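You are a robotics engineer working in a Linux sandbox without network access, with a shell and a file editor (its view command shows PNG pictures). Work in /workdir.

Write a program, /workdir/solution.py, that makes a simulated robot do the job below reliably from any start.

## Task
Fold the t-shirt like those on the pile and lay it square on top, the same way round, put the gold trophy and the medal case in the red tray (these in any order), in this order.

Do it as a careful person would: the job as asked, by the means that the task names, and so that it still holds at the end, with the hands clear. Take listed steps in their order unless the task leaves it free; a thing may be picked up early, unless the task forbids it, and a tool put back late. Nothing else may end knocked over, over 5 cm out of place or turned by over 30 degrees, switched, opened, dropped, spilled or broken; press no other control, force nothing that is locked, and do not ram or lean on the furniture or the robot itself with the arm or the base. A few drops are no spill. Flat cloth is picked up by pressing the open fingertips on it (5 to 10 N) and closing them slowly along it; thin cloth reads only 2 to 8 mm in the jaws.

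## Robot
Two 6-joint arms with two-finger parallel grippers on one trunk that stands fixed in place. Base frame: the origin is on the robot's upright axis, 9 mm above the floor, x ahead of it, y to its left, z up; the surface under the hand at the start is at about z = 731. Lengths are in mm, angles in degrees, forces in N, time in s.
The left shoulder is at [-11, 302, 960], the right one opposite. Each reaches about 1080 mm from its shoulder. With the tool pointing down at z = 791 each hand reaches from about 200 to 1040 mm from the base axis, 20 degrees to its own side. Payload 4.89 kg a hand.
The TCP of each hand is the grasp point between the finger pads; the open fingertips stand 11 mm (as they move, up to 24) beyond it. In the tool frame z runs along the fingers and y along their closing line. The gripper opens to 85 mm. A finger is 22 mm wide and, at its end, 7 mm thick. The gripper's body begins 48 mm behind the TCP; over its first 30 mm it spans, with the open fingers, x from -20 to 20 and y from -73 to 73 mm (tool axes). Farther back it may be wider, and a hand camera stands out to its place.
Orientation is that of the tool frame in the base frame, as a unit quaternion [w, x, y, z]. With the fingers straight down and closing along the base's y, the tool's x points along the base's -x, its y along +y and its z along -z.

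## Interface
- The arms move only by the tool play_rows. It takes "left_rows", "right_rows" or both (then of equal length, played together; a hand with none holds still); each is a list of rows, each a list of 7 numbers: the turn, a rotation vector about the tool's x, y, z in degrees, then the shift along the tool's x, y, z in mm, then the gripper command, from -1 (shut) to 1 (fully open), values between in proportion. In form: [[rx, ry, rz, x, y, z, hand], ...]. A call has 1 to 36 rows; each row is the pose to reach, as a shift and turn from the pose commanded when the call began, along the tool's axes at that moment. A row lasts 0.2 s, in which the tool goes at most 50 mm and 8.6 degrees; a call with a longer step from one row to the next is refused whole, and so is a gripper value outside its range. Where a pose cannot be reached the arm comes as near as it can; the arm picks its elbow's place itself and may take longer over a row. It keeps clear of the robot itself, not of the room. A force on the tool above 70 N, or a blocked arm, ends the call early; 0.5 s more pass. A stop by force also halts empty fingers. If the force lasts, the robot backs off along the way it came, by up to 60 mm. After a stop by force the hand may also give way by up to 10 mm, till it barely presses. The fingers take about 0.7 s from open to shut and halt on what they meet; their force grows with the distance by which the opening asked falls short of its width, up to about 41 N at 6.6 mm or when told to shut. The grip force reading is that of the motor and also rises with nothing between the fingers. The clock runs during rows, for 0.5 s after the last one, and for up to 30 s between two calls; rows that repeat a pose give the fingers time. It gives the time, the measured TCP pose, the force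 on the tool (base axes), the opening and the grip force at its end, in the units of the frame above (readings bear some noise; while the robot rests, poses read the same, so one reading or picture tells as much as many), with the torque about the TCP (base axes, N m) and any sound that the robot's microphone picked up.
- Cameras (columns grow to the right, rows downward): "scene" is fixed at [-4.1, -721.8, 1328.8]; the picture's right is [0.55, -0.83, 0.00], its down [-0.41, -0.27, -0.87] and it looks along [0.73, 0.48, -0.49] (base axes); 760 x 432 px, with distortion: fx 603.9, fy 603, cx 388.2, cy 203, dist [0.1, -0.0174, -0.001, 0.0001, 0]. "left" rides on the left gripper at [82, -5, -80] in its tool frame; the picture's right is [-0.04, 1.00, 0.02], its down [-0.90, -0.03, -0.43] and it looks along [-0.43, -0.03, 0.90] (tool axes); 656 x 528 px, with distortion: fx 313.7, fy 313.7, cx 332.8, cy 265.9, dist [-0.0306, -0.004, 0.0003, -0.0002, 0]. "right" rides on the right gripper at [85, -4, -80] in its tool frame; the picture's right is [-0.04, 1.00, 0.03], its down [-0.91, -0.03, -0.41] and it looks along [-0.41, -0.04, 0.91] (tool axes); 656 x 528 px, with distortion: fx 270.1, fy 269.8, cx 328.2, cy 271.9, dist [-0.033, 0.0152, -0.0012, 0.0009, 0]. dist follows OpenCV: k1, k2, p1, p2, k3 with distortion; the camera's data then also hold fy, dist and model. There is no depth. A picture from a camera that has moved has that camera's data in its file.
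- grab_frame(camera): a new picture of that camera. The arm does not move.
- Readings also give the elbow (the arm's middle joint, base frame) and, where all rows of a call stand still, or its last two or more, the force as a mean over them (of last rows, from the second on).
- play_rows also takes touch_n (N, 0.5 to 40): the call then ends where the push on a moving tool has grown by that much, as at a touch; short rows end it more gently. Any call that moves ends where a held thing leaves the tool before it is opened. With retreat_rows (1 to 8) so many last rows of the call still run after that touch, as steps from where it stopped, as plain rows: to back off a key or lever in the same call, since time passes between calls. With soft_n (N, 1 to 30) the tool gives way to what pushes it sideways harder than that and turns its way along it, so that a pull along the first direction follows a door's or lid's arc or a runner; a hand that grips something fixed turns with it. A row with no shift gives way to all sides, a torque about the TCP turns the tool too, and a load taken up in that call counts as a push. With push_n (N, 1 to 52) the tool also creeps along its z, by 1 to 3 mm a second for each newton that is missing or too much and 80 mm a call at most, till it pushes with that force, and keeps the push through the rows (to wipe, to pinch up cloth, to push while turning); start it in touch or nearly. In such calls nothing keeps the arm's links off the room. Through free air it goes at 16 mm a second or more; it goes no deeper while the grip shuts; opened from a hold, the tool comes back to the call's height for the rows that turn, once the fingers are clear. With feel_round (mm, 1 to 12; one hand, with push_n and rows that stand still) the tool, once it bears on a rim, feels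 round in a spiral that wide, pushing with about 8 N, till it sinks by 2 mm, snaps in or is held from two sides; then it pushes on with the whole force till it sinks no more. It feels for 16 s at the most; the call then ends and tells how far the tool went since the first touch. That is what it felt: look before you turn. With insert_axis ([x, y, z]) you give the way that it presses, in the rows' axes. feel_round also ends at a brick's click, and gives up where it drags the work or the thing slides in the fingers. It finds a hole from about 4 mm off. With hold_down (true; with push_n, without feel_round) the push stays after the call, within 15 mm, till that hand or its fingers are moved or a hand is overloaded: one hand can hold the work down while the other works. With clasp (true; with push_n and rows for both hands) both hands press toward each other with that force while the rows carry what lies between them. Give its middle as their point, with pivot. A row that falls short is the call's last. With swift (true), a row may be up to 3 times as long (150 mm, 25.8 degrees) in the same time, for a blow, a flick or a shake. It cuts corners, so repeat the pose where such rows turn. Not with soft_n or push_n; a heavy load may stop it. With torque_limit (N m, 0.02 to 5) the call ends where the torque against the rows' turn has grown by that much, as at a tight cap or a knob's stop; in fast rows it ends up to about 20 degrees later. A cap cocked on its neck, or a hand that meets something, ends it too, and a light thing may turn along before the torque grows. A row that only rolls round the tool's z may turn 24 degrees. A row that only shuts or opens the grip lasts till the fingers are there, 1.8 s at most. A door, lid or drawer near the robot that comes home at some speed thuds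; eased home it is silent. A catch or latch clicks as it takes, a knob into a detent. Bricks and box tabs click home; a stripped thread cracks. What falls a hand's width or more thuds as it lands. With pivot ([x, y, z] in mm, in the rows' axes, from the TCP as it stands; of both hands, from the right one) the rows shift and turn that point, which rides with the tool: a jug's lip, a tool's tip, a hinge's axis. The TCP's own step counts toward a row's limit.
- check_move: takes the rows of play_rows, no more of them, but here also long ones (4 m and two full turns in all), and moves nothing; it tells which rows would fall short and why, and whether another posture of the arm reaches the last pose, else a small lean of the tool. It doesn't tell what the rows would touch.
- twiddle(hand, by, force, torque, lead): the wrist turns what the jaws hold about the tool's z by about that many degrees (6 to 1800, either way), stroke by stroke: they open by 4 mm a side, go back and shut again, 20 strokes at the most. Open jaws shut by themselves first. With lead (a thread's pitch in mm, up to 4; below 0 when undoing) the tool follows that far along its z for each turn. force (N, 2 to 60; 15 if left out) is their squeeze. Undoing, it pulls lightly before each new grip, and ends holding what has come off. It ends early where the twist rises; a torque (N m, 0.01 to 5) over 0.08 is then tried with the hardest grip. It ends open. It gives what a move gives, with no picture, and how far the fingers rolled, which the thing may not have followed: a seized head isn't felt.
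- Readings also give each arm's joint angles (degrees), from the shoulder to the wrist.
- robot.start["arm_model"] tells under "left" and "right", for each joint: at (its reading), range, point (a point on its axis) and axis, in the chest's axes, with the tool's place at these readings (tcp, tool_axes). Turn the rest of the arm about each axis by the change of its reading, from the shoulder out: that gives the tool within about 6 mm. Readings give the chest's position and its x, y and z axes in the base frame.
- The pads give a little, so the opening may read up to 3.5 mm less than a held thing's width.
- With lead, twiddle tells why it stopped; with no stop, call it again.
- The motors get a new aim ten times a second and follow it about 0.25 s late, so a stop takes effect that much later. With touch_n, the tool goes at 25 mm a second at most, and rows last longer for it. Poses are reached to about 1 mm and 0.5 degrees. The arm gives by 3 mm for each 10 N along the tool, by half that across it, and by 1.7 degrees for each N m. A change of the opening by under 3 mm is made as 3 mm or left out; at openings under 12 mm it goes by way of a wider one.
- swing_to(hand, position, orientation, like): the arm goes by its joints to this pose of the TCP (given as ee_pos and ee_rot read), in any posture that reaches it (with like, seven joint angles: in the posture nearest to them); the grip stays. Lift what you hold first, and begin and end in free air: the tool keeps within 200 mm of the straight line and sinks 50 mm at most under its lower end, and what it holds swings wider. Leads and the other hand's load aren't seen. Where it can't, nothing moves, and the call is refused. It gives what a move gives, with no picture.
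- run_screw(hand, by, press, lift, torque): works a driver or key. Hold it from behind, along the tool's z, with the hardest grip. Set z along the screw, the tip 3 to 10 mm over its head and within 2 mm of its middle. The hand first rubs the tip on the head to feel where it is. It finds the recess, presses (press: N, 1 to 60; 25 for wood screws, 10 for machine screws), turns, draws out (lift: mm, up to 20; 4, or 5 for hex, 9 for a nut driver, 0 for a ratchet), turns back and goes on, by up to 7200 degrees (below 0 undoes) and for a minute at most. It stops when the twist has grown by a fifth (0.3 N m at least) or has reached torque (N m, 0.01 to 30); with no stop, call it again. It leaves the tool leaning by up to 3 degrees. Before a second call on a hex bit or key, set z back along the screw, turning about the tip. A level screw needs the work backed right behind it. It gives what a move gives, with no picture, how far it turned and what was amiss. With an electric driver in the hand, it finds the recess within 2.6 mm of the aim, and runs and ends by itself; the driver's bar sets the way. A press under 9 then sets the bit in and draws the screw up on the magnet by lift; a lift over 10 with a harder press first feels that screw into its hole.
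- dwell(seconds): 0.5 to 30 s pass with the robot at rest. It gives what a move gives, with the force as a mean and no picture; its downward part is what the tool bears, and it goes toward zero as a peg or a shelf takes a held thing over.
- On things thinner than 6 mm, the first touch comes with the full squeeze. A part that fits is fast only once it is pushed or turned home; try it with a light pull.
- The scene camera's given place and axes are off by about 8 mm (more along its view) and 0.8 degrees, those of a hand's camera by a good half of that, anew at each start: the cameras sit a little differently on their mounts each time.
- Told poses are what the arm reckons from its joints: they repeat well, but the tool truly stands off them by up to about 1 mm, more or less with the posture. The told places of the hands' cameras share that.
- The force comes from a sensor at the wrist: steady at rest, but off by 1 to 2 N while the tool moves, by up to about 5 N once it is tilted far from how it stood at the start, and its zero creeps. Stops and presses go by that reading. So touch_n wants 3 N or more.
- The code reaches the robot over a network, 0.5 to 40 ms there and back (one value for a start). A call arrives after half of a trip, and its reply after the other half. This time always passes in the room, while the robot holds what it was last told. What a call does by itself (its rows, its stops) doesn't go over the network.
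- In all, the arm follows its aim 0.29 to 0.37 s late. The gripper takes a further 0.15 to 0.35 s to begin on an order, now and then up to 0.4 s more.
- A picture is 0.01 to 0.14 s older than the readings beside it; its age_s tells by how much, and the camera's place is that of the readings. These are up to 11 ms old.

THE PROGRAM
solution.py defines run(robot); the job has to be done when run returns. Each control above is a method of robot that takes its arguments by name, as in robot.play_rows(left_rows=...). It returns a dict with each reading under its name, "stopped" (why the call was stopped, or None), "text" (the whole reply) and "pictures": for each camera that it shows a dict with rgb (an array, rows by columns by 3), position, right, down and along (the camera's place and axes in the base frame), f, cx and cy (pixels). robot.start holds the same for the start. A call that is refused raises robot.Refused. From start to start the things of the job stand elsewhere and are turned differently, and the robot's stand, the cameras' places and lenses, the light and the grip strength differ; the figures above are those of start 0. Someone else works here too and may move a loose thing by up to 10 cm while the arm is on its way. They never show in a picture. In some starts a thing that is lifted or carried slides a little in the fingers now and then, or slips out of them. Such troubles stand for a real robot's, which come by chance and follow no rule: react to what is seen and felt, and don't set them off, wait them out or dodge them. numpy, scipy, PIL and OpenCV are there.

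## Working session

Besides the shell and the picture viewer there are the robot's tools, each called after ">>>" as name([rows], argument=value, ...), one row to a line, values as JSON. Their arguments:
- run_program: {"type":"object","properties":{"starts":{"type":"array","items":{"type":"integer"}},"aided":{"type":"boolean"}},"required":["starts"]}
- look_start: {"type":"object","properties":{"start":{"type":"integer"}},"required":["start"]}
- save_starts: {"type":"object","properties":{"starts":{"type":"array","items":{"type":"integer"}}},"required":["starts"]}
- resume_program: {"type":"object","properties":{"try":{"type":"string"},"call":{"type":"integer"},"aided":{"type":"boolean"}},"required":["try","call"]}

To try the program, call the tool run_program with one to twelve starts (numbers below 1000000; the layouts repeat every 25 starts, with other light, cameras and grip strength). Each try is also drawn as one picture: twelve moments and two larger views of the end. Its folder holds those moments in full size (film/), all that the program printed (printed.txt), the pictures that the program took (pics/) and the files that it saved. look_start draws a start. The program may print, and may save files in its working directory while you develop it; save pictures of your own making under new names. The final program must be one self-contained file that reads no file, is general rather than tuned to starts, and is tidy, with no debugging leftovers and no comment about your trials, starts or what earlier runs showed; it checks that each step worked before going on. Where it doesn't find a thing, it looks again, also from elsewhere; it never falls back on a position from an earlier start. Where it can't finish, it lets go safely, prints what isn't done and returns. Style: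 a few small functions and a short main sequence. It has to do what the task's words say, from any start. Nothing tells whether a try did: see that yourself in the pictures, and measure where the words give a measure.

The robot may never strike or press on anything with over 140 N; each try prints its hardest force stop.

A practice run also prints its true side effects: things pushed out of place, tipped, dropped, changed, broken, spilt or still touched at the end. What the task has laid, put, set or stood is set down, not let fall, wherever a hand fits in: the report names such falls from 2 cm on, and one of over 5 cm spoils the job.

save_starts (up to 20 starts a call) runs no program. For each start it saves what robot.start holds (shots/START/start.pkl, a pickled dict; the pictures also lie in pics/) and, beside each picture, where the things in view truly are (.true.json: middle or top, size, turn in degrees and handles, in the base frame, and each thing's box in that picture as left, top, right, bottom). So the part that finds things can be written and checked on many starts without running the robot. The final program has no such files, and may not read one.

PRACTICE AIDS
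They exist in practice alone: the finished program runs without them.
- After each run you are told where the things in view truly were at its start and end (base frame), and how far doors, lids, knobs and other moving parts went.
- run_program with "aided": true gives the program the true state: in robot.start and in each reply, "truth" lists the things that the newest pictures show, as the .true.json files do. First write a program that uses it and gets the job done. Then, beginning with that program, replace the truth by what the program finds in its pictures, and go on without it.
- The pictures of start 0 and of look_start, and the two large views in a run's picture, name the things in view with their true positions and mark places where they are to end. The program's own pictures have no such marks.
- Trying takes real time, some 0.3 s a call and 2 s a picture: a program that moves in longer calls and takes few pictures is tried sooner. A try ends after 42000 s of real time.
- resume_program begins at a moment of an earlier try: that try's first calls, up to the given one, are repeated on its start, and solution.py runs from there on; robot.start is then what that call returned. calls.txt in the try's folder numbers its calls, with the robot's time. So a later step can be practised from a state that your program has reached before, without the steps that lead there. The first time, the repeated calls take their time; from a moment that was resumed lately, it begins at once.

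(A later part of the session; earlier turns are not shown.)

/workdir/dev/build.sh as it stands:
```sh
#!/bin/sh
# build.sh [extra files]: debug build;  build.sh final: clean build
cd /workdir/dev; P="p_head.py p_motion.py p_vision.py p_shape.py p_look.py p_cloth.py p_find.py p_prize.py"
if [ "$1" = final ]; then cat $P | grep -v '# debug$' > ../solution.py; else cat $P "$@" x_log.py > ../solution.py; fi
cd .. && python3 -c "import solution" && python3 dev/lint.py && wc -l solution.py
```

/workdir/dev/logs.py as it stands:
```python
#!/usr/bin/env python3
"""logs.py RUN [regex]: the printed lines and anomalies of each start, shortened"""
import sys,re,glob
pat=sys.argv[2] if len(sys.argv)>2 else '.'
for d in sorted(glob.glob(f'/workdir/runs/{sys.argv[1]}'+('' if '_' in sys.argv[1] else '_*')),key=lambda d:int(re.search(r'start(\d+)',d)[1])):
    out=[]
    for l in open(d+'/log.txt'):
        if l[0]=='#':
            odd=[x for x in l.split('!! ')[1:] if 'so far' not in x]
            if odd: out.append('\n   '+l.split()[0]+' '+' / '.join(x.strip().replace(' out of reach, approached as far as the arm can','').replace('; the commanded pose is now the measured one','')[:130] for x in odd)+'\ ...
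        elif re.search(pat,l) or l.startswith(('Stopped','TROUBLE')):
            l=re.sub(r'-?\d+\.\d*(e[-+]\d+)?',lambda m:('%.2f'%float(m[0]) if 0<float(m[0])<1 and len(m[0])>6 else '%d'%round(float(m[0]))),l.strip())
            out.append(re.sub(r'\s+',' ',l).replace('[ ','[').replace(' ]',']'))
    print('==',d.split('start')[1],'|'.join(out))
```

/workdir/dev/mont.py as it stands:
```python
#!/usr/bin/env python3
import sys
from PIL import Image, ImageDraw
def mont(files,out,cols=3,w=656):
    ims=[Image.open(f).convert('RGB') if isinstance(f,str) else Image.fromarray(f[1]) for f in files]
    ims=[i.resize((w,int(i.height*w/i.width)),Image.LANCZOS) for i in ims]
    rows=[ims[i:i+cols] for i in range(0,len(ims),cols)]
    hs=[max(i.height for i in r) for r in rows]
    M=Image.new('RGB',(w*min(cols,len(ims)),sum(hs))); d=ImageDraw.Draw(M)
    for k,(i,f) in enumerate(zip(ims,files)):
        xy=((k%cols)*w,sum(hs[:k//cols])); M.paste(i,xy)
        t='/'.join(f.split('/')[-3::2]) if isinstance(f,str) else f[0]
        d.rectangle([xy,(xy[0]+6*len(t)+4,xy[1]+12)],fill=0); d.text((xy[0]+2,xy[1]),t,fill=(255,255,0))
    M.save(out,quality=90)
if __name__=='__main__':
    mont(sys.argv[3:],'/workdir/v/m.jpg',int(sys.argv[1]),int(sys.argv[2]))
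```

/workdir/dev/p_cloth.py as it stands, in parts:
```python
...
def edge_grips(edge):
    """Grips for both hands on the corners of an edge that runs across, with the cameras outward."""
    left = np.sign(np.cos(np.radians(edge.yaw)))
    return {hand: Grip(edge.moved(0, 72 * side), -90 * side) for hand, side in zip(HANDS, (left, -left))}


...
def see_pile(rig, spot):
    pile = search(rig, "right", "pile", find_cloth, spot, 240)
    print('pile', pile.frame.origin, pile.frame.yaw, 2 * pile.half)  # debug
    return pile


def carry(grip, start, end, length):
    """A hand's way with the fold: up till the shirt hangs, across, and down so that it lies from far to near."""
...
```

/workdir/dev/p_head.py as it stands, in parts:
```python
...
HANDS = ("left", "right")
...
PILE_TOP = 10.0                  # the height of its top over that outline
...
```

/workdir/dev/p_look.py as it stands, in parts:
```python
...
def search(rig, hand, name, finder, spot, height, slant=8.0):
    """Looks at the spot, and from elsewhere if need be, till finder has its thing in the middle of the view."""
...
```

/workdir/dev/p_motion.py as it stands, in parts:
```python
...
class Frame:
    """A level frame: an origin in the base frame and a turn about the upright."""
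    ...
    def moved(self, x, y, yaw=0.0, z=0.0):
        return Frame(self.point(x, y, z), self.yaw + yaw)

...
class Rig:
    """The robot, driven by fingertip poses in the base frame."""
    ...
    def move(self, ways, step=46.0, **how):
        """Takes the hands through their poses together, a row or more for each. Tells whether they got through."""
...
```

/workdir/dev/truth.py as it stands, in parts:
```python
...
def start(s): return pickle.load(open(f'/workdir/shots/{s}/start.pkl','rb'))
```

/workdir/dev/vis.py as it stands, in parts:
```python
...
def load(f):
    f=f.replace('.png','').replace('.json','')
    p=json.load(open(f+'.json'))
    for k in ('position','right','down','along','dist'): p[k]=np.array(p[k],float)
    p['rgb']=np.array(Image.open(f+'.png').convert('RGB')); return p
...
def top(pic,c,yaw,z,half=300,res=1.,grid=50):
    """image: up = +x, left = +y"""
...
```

>>> run_program(starts=[1,2,3,6,9,10,13,17])

```text
start 1: the program ran to its end; ended at 232 s after 116 calls; force stops 0; side effects: none; picture: runs/012_start1/film.png
truly, at the start (base frame, mm): green t-shirt middle [578.0, 179.0, 758.0], its own corners (two of the hem, then the upper outer ends) [[354.0, 19.0, 755.0], [350.0, 353.0, 755.0], [724.0, 363.0, 754.0], [704.0, -55.0, 755.0]], the middle of its top edge [720.0, 142.0, 768.0], 93% lying open; gold trophy middle [750.0, -151.0, 786.0], turned -171.0 degrees; prize tray top [701.0, -342.0, 757.0], turned 89.0 degrees; medal case middle [661.0, -183.0, 763.0], turned 96.0 degrees; cream folding board middle [574.0, 193.0, 750.0], turned -88.0 degrees; folded green t-shirt middle [461.0, -276.0, 784.0], turned -87.0 degrees; folded green t-shirt middle [471.0, -273.0, 763.0], turned -89.0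 degrees; white shirt board middle [466.0, -271.0, 750.0], turned -88.0 degrees; red tray middle [701.0, -342.0, 764.0], turned 89.0 degrees; small prize board middle [690.0, -270.0, 750.0], turned -90.0 degrees; orange duster middle [867.0, -342.0, 771.0], its own corners [[880.0, -323.0, 754.0], [945.0, -396.0, 757.0], [914.0, -304.0, 794.0], [764.0, -241.0, 777.0]], 32% lying open
truly, at the end (base frame, mm): green t-shirt middle [460.0, -273.0, 809.0], its own corners (two of the hem, then the upper outer ends) [[572.0, -238.0, 809.0], [572.0, -294.0, 813.0], [452.0, -342.0, 805.0], [448.0, -249.0, 803.0]], the middle of its top edge [560.0, -265.0, 812.0], 26% lying open; gold trophy middle [700.0, -373.0, 790.0], turned -176.0 degrees; prize tray top [701.0, -342.0, 757.0], turned 89.0 degrees; medal case middle [701.0, -311.0, 767.0], turned -1.0 degrees; folded green t-shirt middle [461.0, -276.0, 784.0], turned -87.0 degrees; folded green t-shirt middle [471.0, -273.0, 763.0], turned -89.0 degrees; white shirt board middle [466.0, -271.0, 750.0], turned -88.0 degrees; red tray middle [701.0, -342.0, 764.0], turned 89.0 degrees; small prize board middle [690.0, -270.0, 750.0], turned -90.0 degrees; cream folding board middle [574.0, 193.0, 750.0], turned -88.0 degrees; orange duster middle [867.0, -342.0, 771.0], its own corners [[880.0, -323.0, 754.0], [945.0, -396.0, 757.0], [914.0, -304.0, 794.0], [764.0, -241.0, 777.0]], 32% lying open

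start 2: the program ran to its end; ended at 122 s after 58 calls; force stops 0; side effects: none; picture: runs/012_start2/film.png
truly, at the start (base frame, mm): green t-shirt middle [699.0, 233.0, 757.0], its own corners (two of the hem, then the upper outer ends) [[485.0, 57.0, 755.0], [460.0, 390.0, 755.0], [836.0, 429.0, 754.0], [839.0, 3.0, 755.0]], the middle of its top edge [817.0, 203.0, 764.0], 93% lying open; gold trophy middle [899.0, -107.0, 789.0], turned 41.0 degrees; prize tray top [837.0, -278.0, 757.0], turned 94.0 degrees; medal case middle [806.0, -119.0, 763.0], turned 165.0 degrees; folded green t-shirt middle [618.0, -202.0, 784.0], turned -81.0 degrees; folded green t-shirt middle [629.0, -195.0, 763.0], turned -84.0 degrees; white shirt board middle [623.0, -196.0, 750.0], turned -82.0 degrees; red tray middle [837.0, -278.0, 763.0], turned 94.0 degrees; small prize board middle [848.0, -207.0, 750.0], turned -87.0 degrees; cream folding board middle [695.0, 243.0, 750.0], turned -85.0 degrees; orange duster middle [1020.0, -277.0, 771.0], its own corners [[1034.0, -259.0, 754.0], [1100.0, -329.0, 757.0], [1066.0, -244.0, 807.0], [921.0, -175.0, 793.0]], 31% lying open
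truly, at the end (base frame, mm): green t-shirt middle [701.0, 242.0, 760.0], its own corners (two of the hem, then the upper outer ends) [[475.0, 200.0, 771.0], [473.0, 257.0, 771.0], [823.0, 276.0, 772.0], [828.0, 214.0, 765.0]], the middle of its top edge [900.0, 256.0, 754.0], 51% lying open; gold trophy middle [899.0, -107.0, 789.0], turned 41.0 degrees; prize tray top [837.0, -278.0, 757.0], turned 94.0 degrees; medal case middle [808.0, -118.0, 763.0], turned 165.0 degrees; folded green t-shirt middle [618.0, -202.0, 784.0], turned -81.0 degrees; folded green t-shirt middle [629.0, -195.0, 763.0], turned -84.0 degrees; white shirt board middle [623.0, -196.0, 750.0], turned -82.0 degrees; cream folding board middle [695.0, 243.0, 750.0], turned -85.0 degrees; red tray middle [837.0, -278.0, 763.0], turned 94.0 degrees

start 3: the program ran to its end; ended at 224 s after 116 calls; force stops 0; side effects: none; picture: runs/012_start3/film.png
truly, at the start (base frame, mm): green t-shirt middle [526.0, 79.0, 743.0], its own corners (two of the hem, then the upper outer ends) [[287.0, -69.0, 741.0], [307.0, 263.0, 741.0], [604.0, 168.0, 763.0], [630.0, -171.0, 741.0]], the middle of its top edge [728.0, 75.0, 741.0], 98% lying open; gold trophy middle [660.0, -323.0, 772.0], turned 177.0 degrees; prize tray top [641.0, -453.0, 743.0], turned 89.0 degrees; medal case middle [732.0, -263.0, 748.0], turned -33.0 degrees; red tray middle [641.0, -453.0, 751.0], turned 89.0 degrees; cream folding board middle [521.0, 85.0, 736.0], turned -93.0 degrees; folded green t-shirt middle [415.0, -353.0, 771.0], turned -90.0 degrees; small prize board middle [643.0, -393.0, 736.0], turned -91.0 degrees; folded green t-shirt middle [425.0, -350.0, 750.0], turned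 -93.0 degrees; white shirt board middle [420.0, -349.0, 736.0], turned -91.0 degrees; orange duster middle [797.0, -472.0, 758.0], its own corners [[814.0, -455.0, 740.0], [871.0, -534.0, 743.0], [849.0, -437.0, 784.0], [705.0, -369.0, 750.0]], 31% lying open; blue dish middle [826.0, -479.0, 748.0], turned -90.0 degrees
truly, at the end (base frame, mm): green t-shirt middle [414.0, -349.0, 794.0], its own corners (two of the hem, then the upper outer ends) [[518.0, -309.0, 791.0], [523.0, -373.0, 791.0], [429.0, -422.0, 794.0], [399.0, -313.0, 790.0]], the middle of its top edge [516.0, -332.0, 791.0], 26% lying open; gold trophy middle [642.0, -486.0, 776.0], turned -179.0 degrees; prize tray top [641.0, -453.0, 743.0], turned 89.0 degrees; medal case middle [642.0, -420.0, 754.0], turned 179.0 degrees; folded green t-shirt middle [415.0, -353.0, 771.0], turned -90.0 degrees; folded green t-shirt middle [425.0, -350.0, 750.0], turned -93.0 degrees; red tray middle [641.0, -453.0, 751.0], turned 89.0 degrees; white shirt board middle [420.0, -349.0, 736.0], turned -91.0 degrees; small prize board middle [643.0, -393.0, 736.0], turned -91.0 degrees; orange duster middle [798.0, -472.0, 756.0], its own corners [[814.0, -455.0, 740.0], [871.0, -533.0, 743.0], [849.0, -436.0, 781.0], [706.0, -370.0, 749.0]], 31% lying open; blue dish middle [826.0, -479.0, 748.0], turned -90.0 degrees; cream folding board middle [521.0, 85.0, 736.0], turned -93.0 degrees

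start 6: the program ran to its end; ended at 239 s after 124 calls; force stops 0; side effects: none; picture: runs/012_start6/film.png
truly, at the start (base frame, mm): green t-shirt middle [633.0, 126.0, 751.0], its own corners (two of the hem, then the upper outer ends) [[416.0, -57.0, 749.0], [394.0, 276.0, 749.0], [740.0, 369.0, 749.0], [774.0, -102.0, 750.0]], the middle of its top edge [818.0, 159.0, 749.0], 100% lying open; gold trophy middle [703.0, -302.0, 783.0], turned -63.0 degrees; prize tray top [705.0, -440.0, 752.0], turned 91.0 degrees; medal case middle [759.0, -248.0, 758.0], turned -38.0 degrees; cream folding board middle [614.0, 117.0, 745.0], turned -88.0 degrees; red tray middle [705.0, -440.0, 759.0], turned 91.0 degrees; folded green t-shirt middle [480.0, -332.0, 779.0], turned -88.0 degrees; folded green t-shirt middle [490.0, -328.0, 758.0], turned -91.0 degrees; small prize board middle [710.0, -361.0, 745.0], turned -91.0 degrees; white shirt board middle [485.0, -327.0, 745.0], turned -90.0 degrees; orange duster middle [881.0, -401.0, 766.0], its own corners [[894.0, -385.0, 748.0], [952.0, -464.0, 752.0], [938.0, -378.0, 802.0], [796.0, -286.0, 790.0]], 30% lying open; blue dish middle [907.0, -410.0, 757.0], turned -91.0 degrees
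truly, at the end (base frame, mm): green t-shirt middle [484.0, -327.0, 802.0], its own corners (two of the hem, then the upper outer ends) [[595.0, -266.0, 795.0], [593.0, -361.0, 798.0], [506.0, -399.0, 802.0], [475.0, -271.0, 798.0]], the middle of its top edge [582.0, -322.0, 800.0], 27% lying open; gold trophy middle [705.0, -475.0, 787.0], turned 0.0 degrees; prize tray top [705.0, -440.0, 752.0], turned 91.0 degrees; medal case middle [705.0, -402.0, 762.0], turned -179.0 degrees; folded green t-shirt middle [480.0, -332.0, 779.0], turned -88.0 degrees; folded green t-shirt middle [490.0, -328.0, 758.0], turned -91.0 degrees; white shirt board middle [485.0, -327.0, 745.0], turned -90.0 degrees; red tray middle [705.0, -440.0, 759.0], turned 91.0 degrees; small prize board middle [710.0, -361.0, 745.0], turned -91.0 degrees; cream folding board middle [614.0, 117.0, 745.0], turned -88.0 degrees; orange duster middle [881.0, -401.0, 764.0], its own corners [[894.0, -384.0, 748.0], [951.0, -463.0, 752.0], [937.0, -376.0, 798.0], [805.0, -285.0, 787.0]], 30% lying open

start 9: the program ran to its end; ended at 266 s after 137 calls; force stops 0; side effects: none; picture: runs/012_start9/film.png
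truly, at the start (base frame, mm): green t-shirt middle [468.0, 138.0, 747.0], its own corners (two of the hem, then the upper outer ends) [[231.0, -23.0, 745.0], [384.0, 182.0, 764.0], [580.0, 392.0, 746.0], [577.0, -112.0, 746.0]], the middle of its top edge [666.0, 139.0, 746.0], 98% lying open; gold trophy middle [570.0, -239.0, 777.0], turned 79.0 degrees; prize tray top [561.0, -394.0, 748.0], turned 90.0 degrees; medal case middle [638.0, -167.0, 754.0], turned 165.0 degrees; red tray middle [561.0, -394.0, 755.0], turned 90.0 degrees; small prize board middle [561.0, -310.0, 741.0], turned -92.0 degrees; folded green t-shirt middle [340.0, -295.0, 775.0], turned -84.0 degrees; cream folding board middle [458.0, 141.0, 741.0], turned -90.0 degrees; folded green t-shirt middle [352.0, -287.0, 754.0], turned -87.0 degrees; white shirt board middle [345.0, -290.0, 741.0], turned -86.0 degrees; orange duster middle [725.0, -369.0, 762.0], its own corners [[743.0, -354.0, 745.0], [793.0, -438.0, 748.0], [780.0, -347.0, 799.0], [638.0, -256.0, 775.0]], 31% lying open; blue dish middle [754.0, -379.0, 752.0], turned -97.0 degrees
truly, at the end (base frame, mm): green t-shirt middle [340.0, -297.0, 798.0], its own corners (two of the hem, then the upper outer ends) [[434.0, -244.0, 798.0], [464.0, -357.0, 795.0], [389.0, -388.0, 766.0], [308.0, -230.0, 794.0]], the middle of its top edge [434.0, -267.0, 795.0], 29% lying open; gold trophy middle [560.0, -428.0, 782.0], turned 1.0 degrees; prize tray top [561.0, -394.0, 748.0], turned 90.0 degrees; medal case middle [560.0, -361.0, 758.0], turned -179.0 degrees; red tray middle [561.0, -394.0, 755.0], turned 90.0 degrees; small prize board middle [561.0, -310.0, 741.0], turned -92.0 degrees; folded green t-shirt middle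 [340.0, -295.0, 775.0], turned -84.0 degrees; orange duster middle [725.0, -369.0, 762.0], its own corners [[743.0, -354.0, 745.0], [793.0, -438.0, 748.0], [780.0, -347.0, 799.0], [638.0, -256.0, 775.0]], 31% lying open; folded green t-shirt middle [352.0, -287.0, 754.0], turned -87.0 degrees; white shirt board middle [345.0, -290.0, 741.0], turned -86.0 degrees; blue dish middle [754.0, -379.0, 752.0], turned -97.0 degrees; cream folding board middle [458.0, 141.0, 741.0], turned -90.0 degrees

start 10: the program ran to its end; ended at 138 s after 64 calls; force stops 0; side effects: none; picture: runs/012_start10/film.png
truly, at the start (base frame, mm): green t-shirt middle [544.0, 70.0, 739.0], its own corners (two of the hem, then the upper outer ends) [[360.0, -74.0, 738.0], [323.0, 249.0, 738.0], [676.0, 313.0, 739.0], [634.0, -189.0, 739.0]], the middle of its top edge [744.0, 55.0, 738.0], 100% lying open; gold trophy middle [683.0, -281.0, 772.0], turned 121.0 degrees; prize tray top [615.0, -421.0, 741.0], turned 88.0 degrees; medal case middle [598.0, -239.0, 748.0], turned -17.0 degrees; cream folding board middle [537.0, 74.0, 734.0], turned -95.0 degrees; red tray middle [615.0, -421.0, 749.0], turned 88.0 degrees; orange duster middle [758.0, -471.0, 756.0], its own corners [[775.0, -458.0, 738.0], [823.0, -543.0, 741.0], [810.0, -446.0, 793.0], [682.0, -351.0, 760.0]], 31% lying open; small prize board middle [611.0, -373.0, 734.0], turned -96.0 degrees; folded green t-shirt middle [388.0, -341.0, 769.0], turned -97.0 degrees; blue dish middle [786.0, -483.0, 746.0], turned -100.0 degrees; folded green t-shirt middle [398.0, -340.0, 747.0], turned -100.0 degrees
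truly, at the end (base frame, mm): green t-shirt middle [462.0, 32.0, 750.0], its own corners (two of the hem, then the upper outer ends) [[525.0, 41.0, 751.0], [566.0, -9.0, 749.0], [427.0, -36.0, 750.0], [444.0, 73.0, 746.0]], the middle of its top edge [560.0, 22.0, 743.0], 23% lying open; gold trophy middle [683.0, -281.0, 772.0], turned 121.0 degrees; prize tray top [615.0, -421.0, 741.0], turned 88.0 degrees; medal case middle [598.0, -239.0, 748.0], turned -17.0 degrees; folded green t-shirt middle [388.0, -341.0, 769.0], turned -97.0 degrees; red tray middle [615.0, -421.0, 749.0], turned 88.0 degrees; small prize board middle [611.0, -373.0, 734.0], turned -96.0 degrees; folded green t-shirt middle [398.0, -340.0, 747.0], turned -100.0 degrees; white shirt board middle [394.0, -337.0, 734.0], turned -98.0 degrees; orange duster middle [758.0, -471.0, 756.0], its own corners [[775.0, -458.0, 738.0], [823.0, -543.0, 741.0], [810.0, -446.0, 793.0], [682.0, -351.0, 760.0]], 31% lying open; blue dish middle [786.0, -483.0, 746.0], turned -100.0 degrees; cream folding board middle [537.0, 74.0, 734.0], turned -95.0 degrees

start 13: the program ran to its end; ended at 231 s after 116 calls; force stops 0; side effects: none; picture: runs/012_start13/film.png
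truly, at the start (base frame, mm): green t-shirt middle [694.0, 35.0, 746.0], its own corners (two of the hem, then the upper outer ends) [[456.0, -109.0, 743.0], [490.0, 222.0, 743.0], [848.0, 265.0, 745.0], [770.0, -219.0, 760.0]], the middle of its top edge [753.0, 45.0, 756.0], 88% lying open; gold trophy middle [751.0, -261.0, 774.0], turned 85.0 degrees; prize tray top [752.0, -485.0, 746.0], turned 80.0 degrees; medal case middle [830.0, -310.0, 751.0], turned 161.0 degrees; folded green t-shirt middle [546.0, -377.0, 772.0], turned -97.0 degrees; folded green t-shirt middle [556.0, -376.0, 751.0], turned -100.0 degrees; white shirt board middle [552.0, -373.0, 738.0], turned -98.0 degrees; red tray middle [752.0, -485.0, 753.0], turned 80.0 degrees; cream folding board middle [697.0, 33.0, 738.0], turned -96.0 degrees; small prize board middle [765.0, -416.0, 739.0], turned -100.0 degrees
truly, at the end (base frame, mm): green t-shirt middle [551.0, -372.0, 797.0], its own corners (two of the hem, then the upper outer ends) [[658.0, -369.0, 798.0], [656.0, -433.0, 796.0], [578.0, -442.0, 792.0], [540.0, -341.0, 793.0]], the middle of its top edge [654.0, -362.0, 803.0], 27% lying open; gold trophy middle [749.0, -520.0, 778.0], turned 163.0 degrees; prize tray top [752.0, -485.0, 746.0], turned 80.0 degrees; medal case middle [760.0, -451.0, 755.0], turned 170.0 degrees; folded green t-shirt middle [546.0, -377.0, 772.0], turned -97.0 degrees; folded green t-shirt middle [556.0, -376.0, 751.0], turned -100.0 degrees; white shirt board middle [552.0, -373.0, 738.0], turned -98.0 degrees; red tray middle [752.0, -485.0, 753.0], turned 80.0 degrees; small prize board middle [765.0, -416.0, 739.0], turned -100.0 degrees

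start 17: the program ran to its end; ended at 219 s after 112 calls; force stops 0; side effects: none; picture: runs/012_start17/film.png
truly, at the start (base frame, mm): green t-shirt middle [603.0, 22.0, 746.0], its own corners (two of the hem, then the upper outer ends) [[352.0, -114.0, 745.0], [402.0, 214.0, 745.0], [759.0, 243.0, 745.0], [630.0, -50.0, 759.0]], the middle of its top edge [803.0, -19.0, 745.0], 96% lying open; gold trophy middle [632.0, -373.0, 780.0], turned -6.0 degrees; prize tray top [613.0, -494.0, 747.0], turned 79.0 degrees; medal case middle [686.0, -317.0, 753.0], turned 23.0 degrees; folded green t-shirt middle [414.0, -407.0, 774.0], turned -106.0 degrees; folded green t-shirt middle [423.0, -412.0, 753.0], turned -109.0 degrees; cream folding board middle [601.0, 17.0, 740.0], turned -98.0 degrees; white shirt board middle [420.0, -404.0, 740.0], turned -107.0 degrees; red tray middle [613.0, -494.0, 754.0], turned 79.0 degrees; small prize board middle [626.0, -430.0, 740.0], turned -101.0 degrees
truly, at the end (base frame, mm): green t-shirt middle [421.0, -409.0, 798.0], its own corners (two of the hem, then the upper outer ends) [[524.0, -393.0, 797.0], [504.0, -440.0, 791.0], [443.0, -501.0, 791.0], [434.0, -358.0, 794.0]], the middle of its top edge [520.0, -418.0, 796.0], 26% lying open; gold trophy middle [606.0, -525.0, 784.0], turned -12.0 degrees; prize tray top [613.0, -494.0, 747.0], turned 79.0 degrees; medal case middle [620.0, -461.0, 757.0], turned -12.0 degrees; folded green t-shirt middle [414.0, -407.0, 774.0], turned -106.0 degrees; folded green t-shirt middle [423.0, -412.0, 753.0], turned -109.0 degrees; white shirt board middle [420.0, -404.0, 740.0], turned -107.0 degrees; small prize board middle [626.0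, -430.0, 740.0], turned -101.0 degrees; red tray middle [613.0, -494.0, 754.0], turned 79.0 degrees; orange duster middle [804.0, -546.0, 763.0], its own corners [[819.0, -530.0, 744.0], [868.0, -617.0, 748.0], [862.0, -520.0, 793.0], [724.0, -427.0, 767.0]], 31% lying open
```

```bash
cd /workdir; sed -i "s/if 'so far' not in x\]/if 'so far' not in x and 'as much as was asked' not in x]/" dev/logs.py; dev/logs.py 012 'spread|side|strip|pack|end'; cat > dev/endv.py <<'E'
#!/usr/bin/env python3
"""endv.py RUN cols width : top views of the pile just after the shirt was laid, with the true pile's outline (+15, +25 mm)"""
import sys,re; sys.path.insert(0,'/workdir/dev')
from vis import *; from truth import truth
import cv2
out=[]
for run in sys.argv[3:]:
  for d in sorted(glob.glob(f'/workdir/runs/{run}' + ('' if '_' in run else '_*')),key=lambda d:int(re.search(r'start(\d+)',d)[1])):
    L=open(d+'/log.txt').read().split('\n')
    k=[i for i,l in enumerate(L) if l.startswith('end ')]
    if not k: continue
    n=sum('grab_frame' in l for l in L[:k[-1]])
    f=[f for f in sorted(glob.glob(d+'/pics/*.png')) if '/000_' not in f][n-1]
    pl=[l for l in L[:k[0]] if l.startswith('pile')][-2]; v=[float(x) for x in re.findall(r'-?\d+\.?\d*',pl)]
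    H=150; S=.5
    im=np.ascontiguousarray(top(load(f),v[:3],v[3],v[2]+24,H,S))
    for m,c in ((0,(255,255,0)),(15,(255,0,0))):
        cv2.rectangle(im,(int((H-94.5-m)/S),int((H-114.5-m)/S)),(int((H+94.5+m)/S),int((H+114.5+m)/S)),c,1)
    out.append((os.path.basename(d),im))
mont(out,'/workdir/v/m.jpg',int(sys.argv[1]),int(sys.argv[2])); print(len(out))
E
chmod +x dev/endv.py; dev/endv.py 3 420 012
```

```text
== 1 spread [575 193 754] 2 0.63 [107 257] 79|spread [574 196 754] 2 0.97 [212 66] 7|side -1 True [573 188 754] 2 0.97 87|side 1 True [573 186 754] 1 1 96|strip [567 191 754] 0.69 [447 173]|pack [442 192 754] 1 [220 173]|pack [475 197 754] 5 [224 173]|end [-106 -100] [122 106]
== 2 spread [697 244 753] 5 0.63 [223 52] 78|spread [695 247 753] 6 0.95 [207 77] 9|side -1 True [694 240 753] 6 0.90 85|side 1 True [692 225 753] 7 0.79 115|strip [686 243 753] 4 [445 173]|
   #52 the right forearm leant on something, up to 64 N / stopped in row 3 (right hand): the arm was blocked (forearm on something outside)
   |
   #53 the right forearm leant on something, up to 13 N
   |pack [700 244 753] 3 [416 172]|Stopped, as the t-shirt hasn't come out at the size of those on the pile. Not done: fold the t-shirt onto the pile; put the gold trophy in the tray; put the medal case in the tray.
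== 3 spread [522 85 739] -3 0.84 [112 257] 94|spread [522 88 739] -2 1 [218 41] 4|side -1 True [520 83 739] -3 1 93|side 1 True [518 76 739] -5 1 98|strip [514 84 739] -5 [449 177]|pack [391 94 739] -5 [216 180]|pack [473 89 739] -2 [218 178]|end [-105 -87] [126 105]
== 6 spread [627 130 748] 5 0.63 [107 257] 25|spread [626 133 748] 6 0.93 [210 19] 9|side -1 True [624 130 748] 6 0.96 97|side 1 True [623 123 748] 5 0.92 99|strip [617 129 748] 5 [447 179]|pack [502 120 748] 5 [216 181]|pack [532 121 748] 5 [222 181]|end [-106 -99] [120 110]
== 9 spread [458 140 745] 0 0.83 [-226 167] 101|spread [457 142 745] -1 1 [-227 144] 4|side -1 True [457 136 745] -1 0.99 88|
   #36 left hand: row 18 (row 18: the arm would meet the other arm; short by 9.0 mm and 0.0 degrees)
   |
   #37 left hand: row 1 (row 1: the arm would meet the other arm; short by 36.0 mm and 0.0 degrees)
   |side 1 True [454 143 745] -5 0.95 84|strip [450 137 745] -3 [447 176]|
   #55 right hand: row 18 (row 18: the arm would meet the robot's body; short by 4.0 mm and 0.0 degrees)
   |pack [328 146 745] -4 [220 178]|
   #63 stopped in row 4 (left hand): the held thing left the tool
   |pack [475 139 745] 0.72 [226 176]|pack [471 140 745] 0.92 [223 178]|end [-107 -132] [124 105]
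== 10 spread [536 71 737] -4 0.80 [-227 -164] 37|spread [476 43 737] -10 0.82 [-227 -164] 35|side -1 True [475 36 737] -10 0.80 85|side 1 True [472 55 737] -17 0 82|strip [469 37 737] -12 [440 166]|
   #53 right hand: row 22 (row 22: the arm would meet the robot's body; short by 12.0 mm and 0.0 degrees)
   |pack [345 60 737] -11 [216 109]|
   #61 stopped in row 4 (left hand): the held thing left the tool
   |pack [472 30 737] -9 [216 165]|Stopped, as the t-shirt hasn't come out at the size of those on the pile. Not done: fold the t-shirt onto the pile; put the gold trophy in the tray; put the medal case in the tray.
== 13 spread [698 35 742] -5 0.70 [222 -51] 94|spread [717 29 742] -5 0.84 [223 52] 9|side -1 True [714 23 742] -5 0.94 88|side 1 True [710 13 742] -7 0.97 102|strip [707 23 742] -8 [444 178]|pack [590 40 742] -9 [214 179]|pack [618 38 742] -7 [218 179]|end [-105 -91] [124 112]
== 17 spread [602 15 744] -9 0.82 [109 -258] 105|spread [601 14 744] -9 0.99 [22 -205] 4|side -1 True [600 12 744] -8 0.98 97|side 1 True [598 7 744] -12 1 90|strip [594 6 744] -11 [447 178]|pack [477 29 744] -11 [210 184]|
   #56 stopped in row 4 (left hand): the held thing left the tool
   |pack [502 25 744] -8 [213 183]|end [-106 -110] [119 109]
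6
```

View /workdir/v/m.jpg

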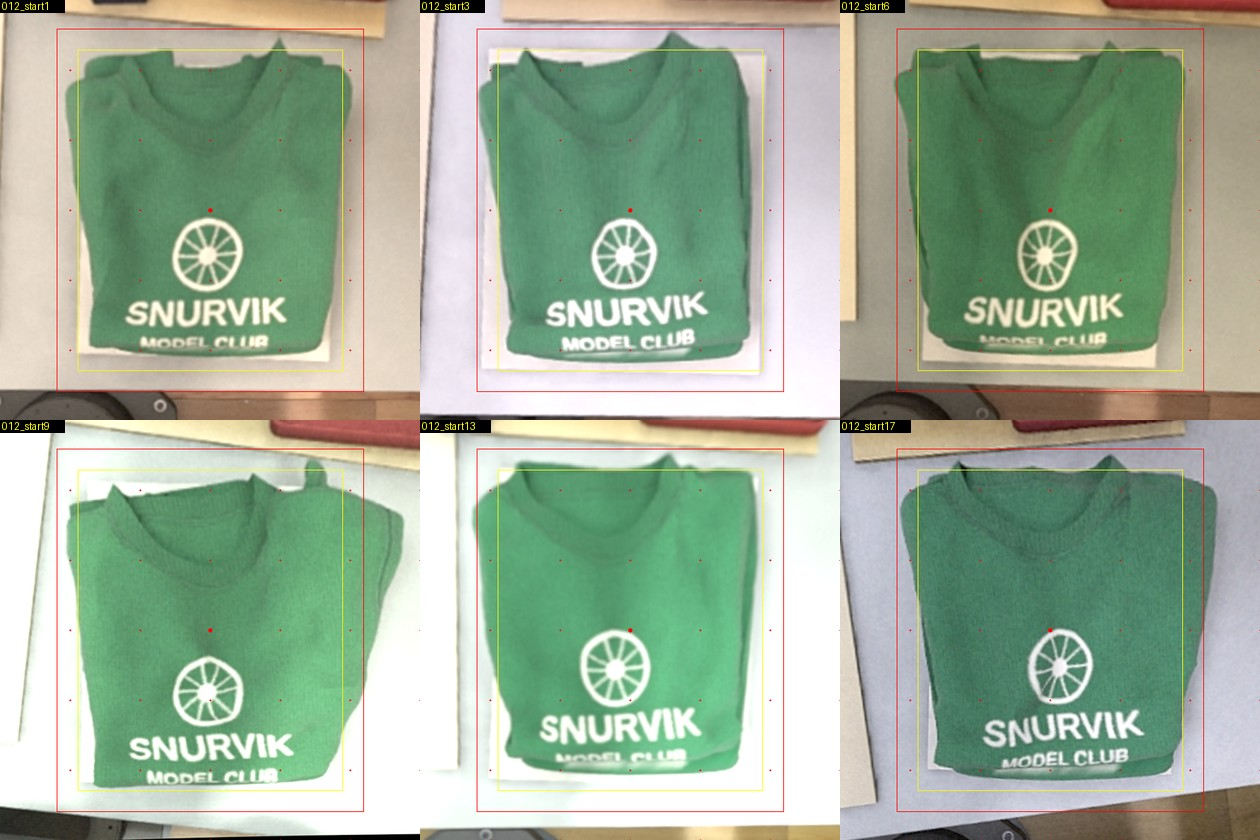

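```bash
cd /workdir; cat > dev/stages.py <<'E'
#!/usr/bin/env python3
"""stages.py cols width regex RUN... : top views of the pictures that led to the printed lines"""
import sys,re; sys.path.insert(0,'/workdir/dev')
from vis import *
import cv2
out=[]
for run in sys.argv[4:]:
  for d in sorted(glob.glob(f'/workdir/runs/{run}' + ('' if '_' in run else '_*')),key=lambda d:int(re.search(r'start(\d+)',d)[1])):
    L=open(d+'/log.txt').read().split('\n'); F=[f for f in sorted(glob.glob(d+'/pics/*.png')) if '/000_' not in f]
    for k,l in enumerate(L):
        if l[:1]=='#' or not re.match(sys.argv[3],l): continue
        f=F[sum('grab_frame' in x for x in L[:k])-1]; w=l.split()[0]
        if w=='end': l=[x for x in L[:[i for i,x in enumerate(L) if x.startswith('end ')][0]] if x.startswith('pile')][-2]
        v=[float(x) for x in re.findall(r'-?\d+\.?\d*(?:e-?\d+)?',l[l.index('['):])]
        H,dz={'pack':(150,14),'end':(150,24),'pile':(150,5),'strip':(250,6)}.get(w,(285,4)); S=H/300
        im=np.ascontiguousarray(top(load(f),v[:3],v[3],v[2]+dz,H,S)); X=114.5 if H==150 else 227
        for m,c in ((0,(255,255,0)),(15,(255,0,0))):
            cv2.rectangle(im,(int((H-94.5-m)/S),int((H-X-m)/S)),(int((H+94.5+m)/S),int((H+X+m)/S)),c,1)
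        out.append((os.path.basename(d)+' '+w+' '+os.path.basename(f)[:3],im))
mont(out,'/workdir/v/m.jpg',int(sys.argv[1]),int(sys.argv[2])); print(len(out))
E
chmod +x dev/stages.py; rm dev/endv.py; dev/stages.py 6 280 'side|strip|pack|end' 012_start1 012_start13 012_start17 012_start9
```

```text
25
```

View /workdir/v/m.jpg

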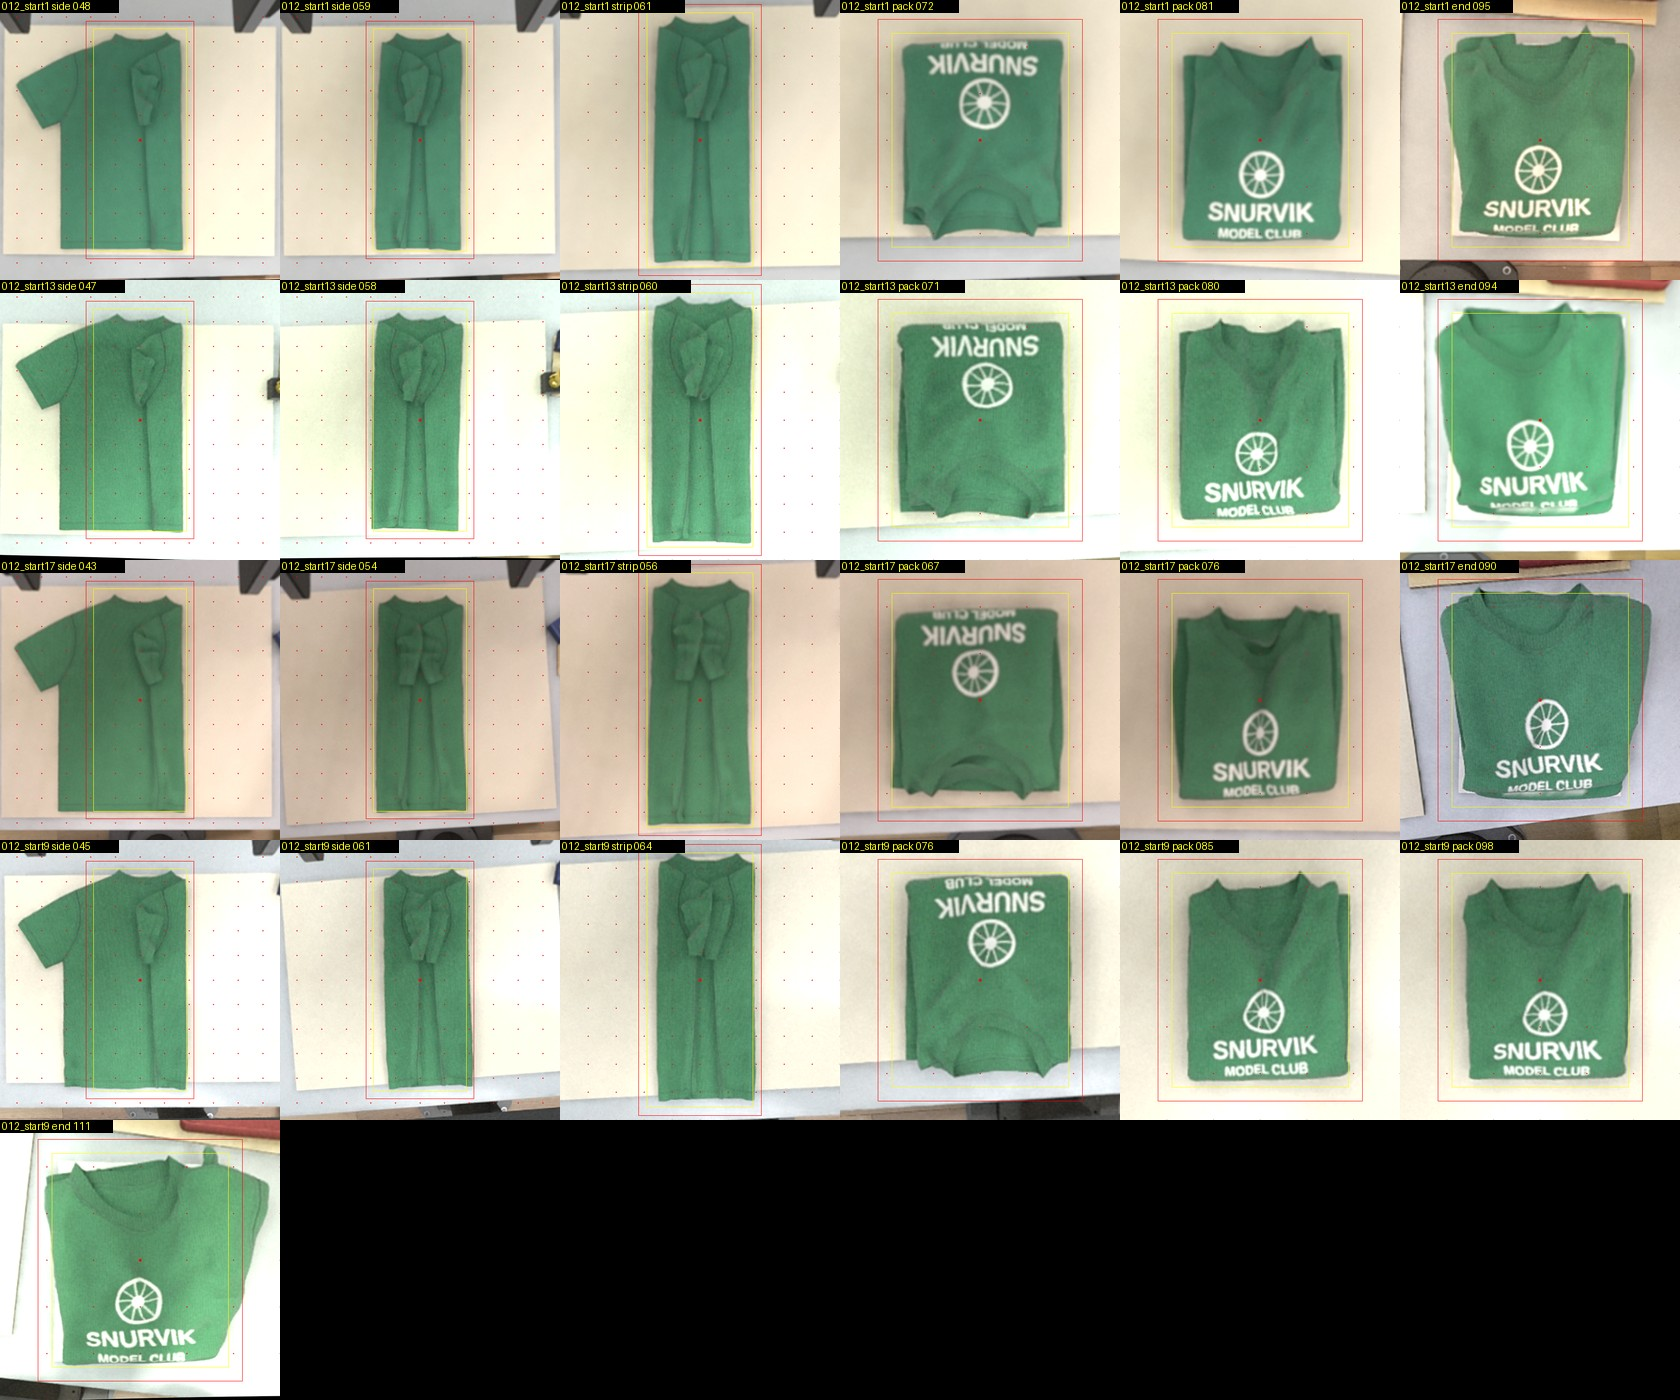

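```bash
cd /workdir; awk '/^pack/{n++} n>=2' runs/012_start17/log.txt | head -16 | cut -c1-140; for s in 1 3 6 9 13 17; do echo $s $(awk '/^pack/{n++} /^end/{n=0} n>=2' runs/012_start$s/log.txt | grep push_n | sed 's/!!.*//; s/t=[^ ]* push_n=6//; s/\[ *[-0-9.]* *[-0-9.]* / /g' | tr '\n' ' '); done; for s in 1 3 6 9 13 17; do python3 -c "
import json;print($s,json.load(open('runs/012_start$s/pics/000_scene.json'))['position'])"; done
```

```text
pack [502.2  25.2 743.6] -7.619793470294108 [213.1 183.4]
#59 t=130.0/1141 l[ 521.4  399.6 1029.9] F0.1 o85.2 r[ 435.5 -413.5 1037.8] F0.2 o84.8
#60 grab_frame right
pile [ 412.6 -406.2  774.6] -16.132829498438465 [221.  180.3]
#61 t=134.4/1151 l[407.8 111.  799.1] F-0.4 o55.2 r[387.8 -31.7 799.5] F-0.1 o56.0
#62 t=136.7/1181 touch_n=3 l[408.  110.9 771.4] F3.0 o55.2 !! stopped in row 9 (left hand): the force on the tool changed by as much as was 
#63 t=138.9/1220 touch_n=3 r[388.4 -31.1 772.3] F1.6 o56.0 !! stopped in row 9 (right hand): the force on the tool changed by as much as was
#64 t=140.7/1251 push_n=6 l[408.2 110.6 770.1] F5.2 o55.6 r[388.2 -31.3 771.1] F4.7 o56.0
#65 t=143.1/1301 push_n=6 l[435.4 106.5 774.3] F6.4 o6.0 r[415.5 -35.2 775.4] F6.5 o3.2
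#66 t=150.9/1425 l[ 403.4 -328.   900.9] F0.4 o5.2 r[ 363.3 -466.9  900. ] F-0.4 o2.8
#67 t=153.9/1477 l[ 358.9 -315.7  903.9] F-0.7 o22.0 r[ 320.1 -454.6  903.3] F-0.7 o21.6
#68 t=158.3/1480 l[ 521.3  400.  1029.3] F-0.1 o84.8 r[ 436.2 -412.2 1062.8] F0.0 o85.2
#69 grab_frame right
pile [ 418.2 -411.2  799.6] -17.184876074513994 [225.6 197.3]
end [-106.  -110.3] [119.1 109.3]
#70 t=160.6/1483 l[ 520.3  399.7 1029.3] F-0.1 o84.8 r[ 629.9 -553.3  967. ] F0.3 o85.2
1 #68 l 780. ] F4.6 o56.3 r 780. ] F5.5 o56.0 #69 l 785. ] F7.3 o7.9 r 784.7] F8.2 o6.8
3 #66 l 766.3] F5.2 o57.1 r 766.1] F6.5 o55.7 #67 l 771.3] F6.8 o7.2 r 770.8] F6.5 o4.1
6 #70 l 774.6] F4.5 o56.4 r 774.8] F5.2 o56.4 #71 l 779.2] F6.4 o6.0 r 779.4] F7.5 o6.4
9 #71 l 770.9] F5.3 o55.6 r 771.4] F5.8 o55.6 #72 l 775.3] F7.4 o6.4 r 776. ] F7.3 o1.6 #81 l 770.7] F5.5 o55.6 r 771.5] F5.1 o56.0 #82 l 775.2] F7.3 o6.4 r 775.8] F7.3 o2.4
13 #68 l 768.1] F5.5 o56.4 r 769.1] F5.7 o56.4 #69 l 773.1] F6.7 o6.0 r 774. ] F6.2 o3.2
17 #64 l 770.1] F5.2 o55.6 r 771.1] F4.7 o56.0 #65 l 774.3] F6.4 o6.0 r 775.4] F6.5 o3.2
1 [729.1, -682.6, 1525.5]
3 [570.4, -1108.8, 1792.7]
6 [697.0, -811.9, 1487.8]
9 [-200.6, -1049.9, 2080.1]
13 [795.1, 435.6, 1424.2]
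17 [611.0, -930.9, 1378.8]
```

```bash
cd /workdir/dev; cat x_common.py | head -60
```

```text
def viewpoint(frame, height, yaw=0.0, lean=8.0):
    return frame.moved(0, 0, yaw).pose(70 - (height + 114) * np.tan(np.radians(16 - lean)), 0, height, OPEN, 0, (lean, 0))

def pinch(rig, grips, gap=46.0, z=6.0, force=7.0):
    """grips: hand -> (Frame at the inner finger, x outward; tool yaw in it)"""
    ready = {h: rig.in_reach(h, f.pose(gap / 2, 0, z, gap, yaw), level=True) for h, (f, yaw) in grips.items()}
    rig.move({h: [raised(p, 90), raised(p, 15), p] for h, p in ready.items()})
    shut = np.clip((np.arange(12) - 3) / 6, 0, 1)
    rig.move({h: [Pose(rig.pose(h).tip - grips[h][0].turn.apply([u * gap / 2, 0, 0]), p.rot, gap * (1 - u)) for u in shut]
              for h, p in ready.items()}, push_n=force)

def let_go(frame, x, z, yaw, lean, gap=22.0):
    way = np.sign(lean)
    return ([frame.pose(x, 0, z + 3, gap, yaw, (lean, 0))] * 3 +
            [frame.pose(x + way * k, 0, z + 3 + dz, gap, yaw, (lean, 0)) for k, dz in ((12, 5), (22, 16), (30, 40), (32, 80))])

def fold_over(rig, grips, spans, z, lean=35.0, high=0.7, n=14):
    ways = {}
    for h, (f, yaw) in grips.items():
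        u = np.arange(1, n + 1) / n
        w = 0.75 * (1 - np.cos(np.pi * u)) / 2 + 0.25 * u
        ways[h] = [f.pose(-spans[h] * b, 0, high * spans[h] / 2 * np.sin(np.pi * a) + 2 + (z - 2) * a, 0, yaw, (-lean * a, 0)) for a, b in zip(u, w)]
        ways[h] += let_go(f, -spans[h], z, yaw, -lean)
    rig.move(ways)

def lookat(rig, W, F, z=CLOTH, height=400):
    ways = {'left': [raised(rig.pose('left'), 60), viewpoint(F, height)], 'right': [raised(rig.pose('right'), 60), viewpoint(W.moved(-130, -444), 260, 0, 12)]}
    for h in HANDS:
        if rig.pose(h).tip[2] > W.origin[2] + 200: ways[h][0] = rig.pose(h)
        ways[h].append(ways[h][-1])
    rig.move(ways)
    pic = rig.picture('left')
    return to_plane(pic, nearest_outline(pic, F.origin[2], F.origin), F.origin[2] + z)

def setup(rig, robot):
    t = [t for t in robot.start['truth'] if t['name'] == 'cream folding board'][0]
    F = Frame([*t['centre'][:2], t['foot_top_z'][1]], t['yaw'] + 90)
    views = []
    def shot(h):
        p = rig.picture(h); views.append((h, p, nearest_outline(p, F.origin[2], F.origin)))
    rig.move({'left': [viewpoint(F, 416)] * 2}); shot('left')
    rig.move({'left': [viewpoint(F, 376, -80)] * 2}); shot('left')
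    rig.move({'left': [viewpoint(F.moved(-50, 120), 266, 60)] * 2}); shot('left')
    rig.move({'left': [viewpoint(F.moved(-100, 350), 300)] * 2, 'right': [viewpoint(F.moved(-40, -60), 356, 60, 0)] * 2}); shot('right')
    rig.move({'right': [viewpoint(F.moved(-60, -200), 296, -10, 4)] * 2}); shot('right')
    _, rig.fix = calibrate(views, F.origin[2], 0.05)
    print('fix', rig.fix)
    return F
```

```bash
cd /workdir/dev; cat > e9.py <<'E'

def run(robot):
    print(robot.start.keys())
    rig = Rig(robot); rig.gap = dict.fromkeys(HANDS, 0)
    pack, half = Frame([502.2, 25.2, 743.6], -7.62), np.array([213.1, 183.4]) / 2
    pile = Frame([412.6, -406.2, 774.6], -16.13)
    start, end = pack.moved(30 - half[0], 0, 180), pile.moved(28 - half[0], 0, 180, PILE_TOP)
    ways = {hand: carry(grip, start, end, 2 * half[0] - 30) for hand, grip in edge_grips(start).items()}
    cuts = [0, 6, 10, 16, 24, 28, 33, 37, 99]
    for a, b in zip(cuts, cuts[1:]):
        rig.move({h: w[a:b] for h, w in ways.items()}); robot.grab_frame(camera='scene')
    see_pile(rig, pile.moved(0, 0, z=25))
E
./build.sh e9.py
```

```text
unused set()
long lines [787, 789, 790, 791]
795 solution.py
```

>>> resume_program(try="012_start17", call=65)

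```text
start 17: the program ran to its end; ended at 164 s after 18 calls; force stops 0; side effects: none; picture: runs/013_start17/film.png
truly, at the start (base frame, mm): green t-shirt middle [603.0, 22.0, 746.0], its own corners (two of the hem, then the upper outer ends) [[352.0, -114.0, 745.0], [402.0, 214.0, 745.0], [759.0, 243.0, 745.0], [630.0, -50.0, 759.0]], the middle of its top edge [803.0, -19.0, 745.0], 96% lying open; gold trophy middle [632.0, -373.0, 780.0], turned -6.0 degrees; prize tray top [613.0, -494.0, 747.0], turned 79.0 degrees; medal case middle [686.0, -317.0, 753.0], turned 23.0 degrees; folded green t-shirt middle [414.0, -407.0, 774.0], turned -106.0 degrees; folded green t-shirt middle [423.0, -412.0, 753.0], turned -109.0 degrees; cream folding board middle [601.0, 17.0, 740.0], turned -98.0 degrees; white shirt board middle [420.0, -404.0, 740.0], turned -107.0 degrees; red tray middle [613.0, -494.0, 754.0], turned 79.0 degrees; small prize board middle [626.0, -430.0, 740.0], turned -101.0 degrees
truly, at the end (base frame, mm): green t-shirt middle [422.0, -410.0, 797.0], its own corners (two of the hem, then the upper outer ends) [[525.0, -396.0, 796.0], [511.0, -446.0, 788.0], [463.0, -497.0, 785.0], [440.0, -361.0, 794.0]], the middle of its top edge [522.0, -420.0, 800.0], 28% lying open; gold trophy middle [632.0, -373.0, 780.0], turned -6.0 degrees; prize tray top [613.0, -494.0, 747.0], turned 79.0 degrees; medal case middle [686.0, -317.0, 753.0], turned 23.0 degrees; folded green t-shirt middle [414.0, -407.0, 774.0], turned -106.0 degrees; folded green t-shirt middle [423.0, -412.0, 753.0], turned -109.0 degrees; white shirt board middle [420.0, -404.0, 740.0], turned -107.0 degrees; red tray middle [613.0, -494.0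, 754.0], turned 79.0 degrees; small prize board middle [626.0, -430.0, 740.0], turned -101.0 degrees
```

```bash
cd /workdir; dev/mont.py 3 560 $(ls runs/013_start17/pics/*scene.png | tail -8) $(ls runs/013_start17/pics/*right.png | tail -1)
```

```text
(no output)
```

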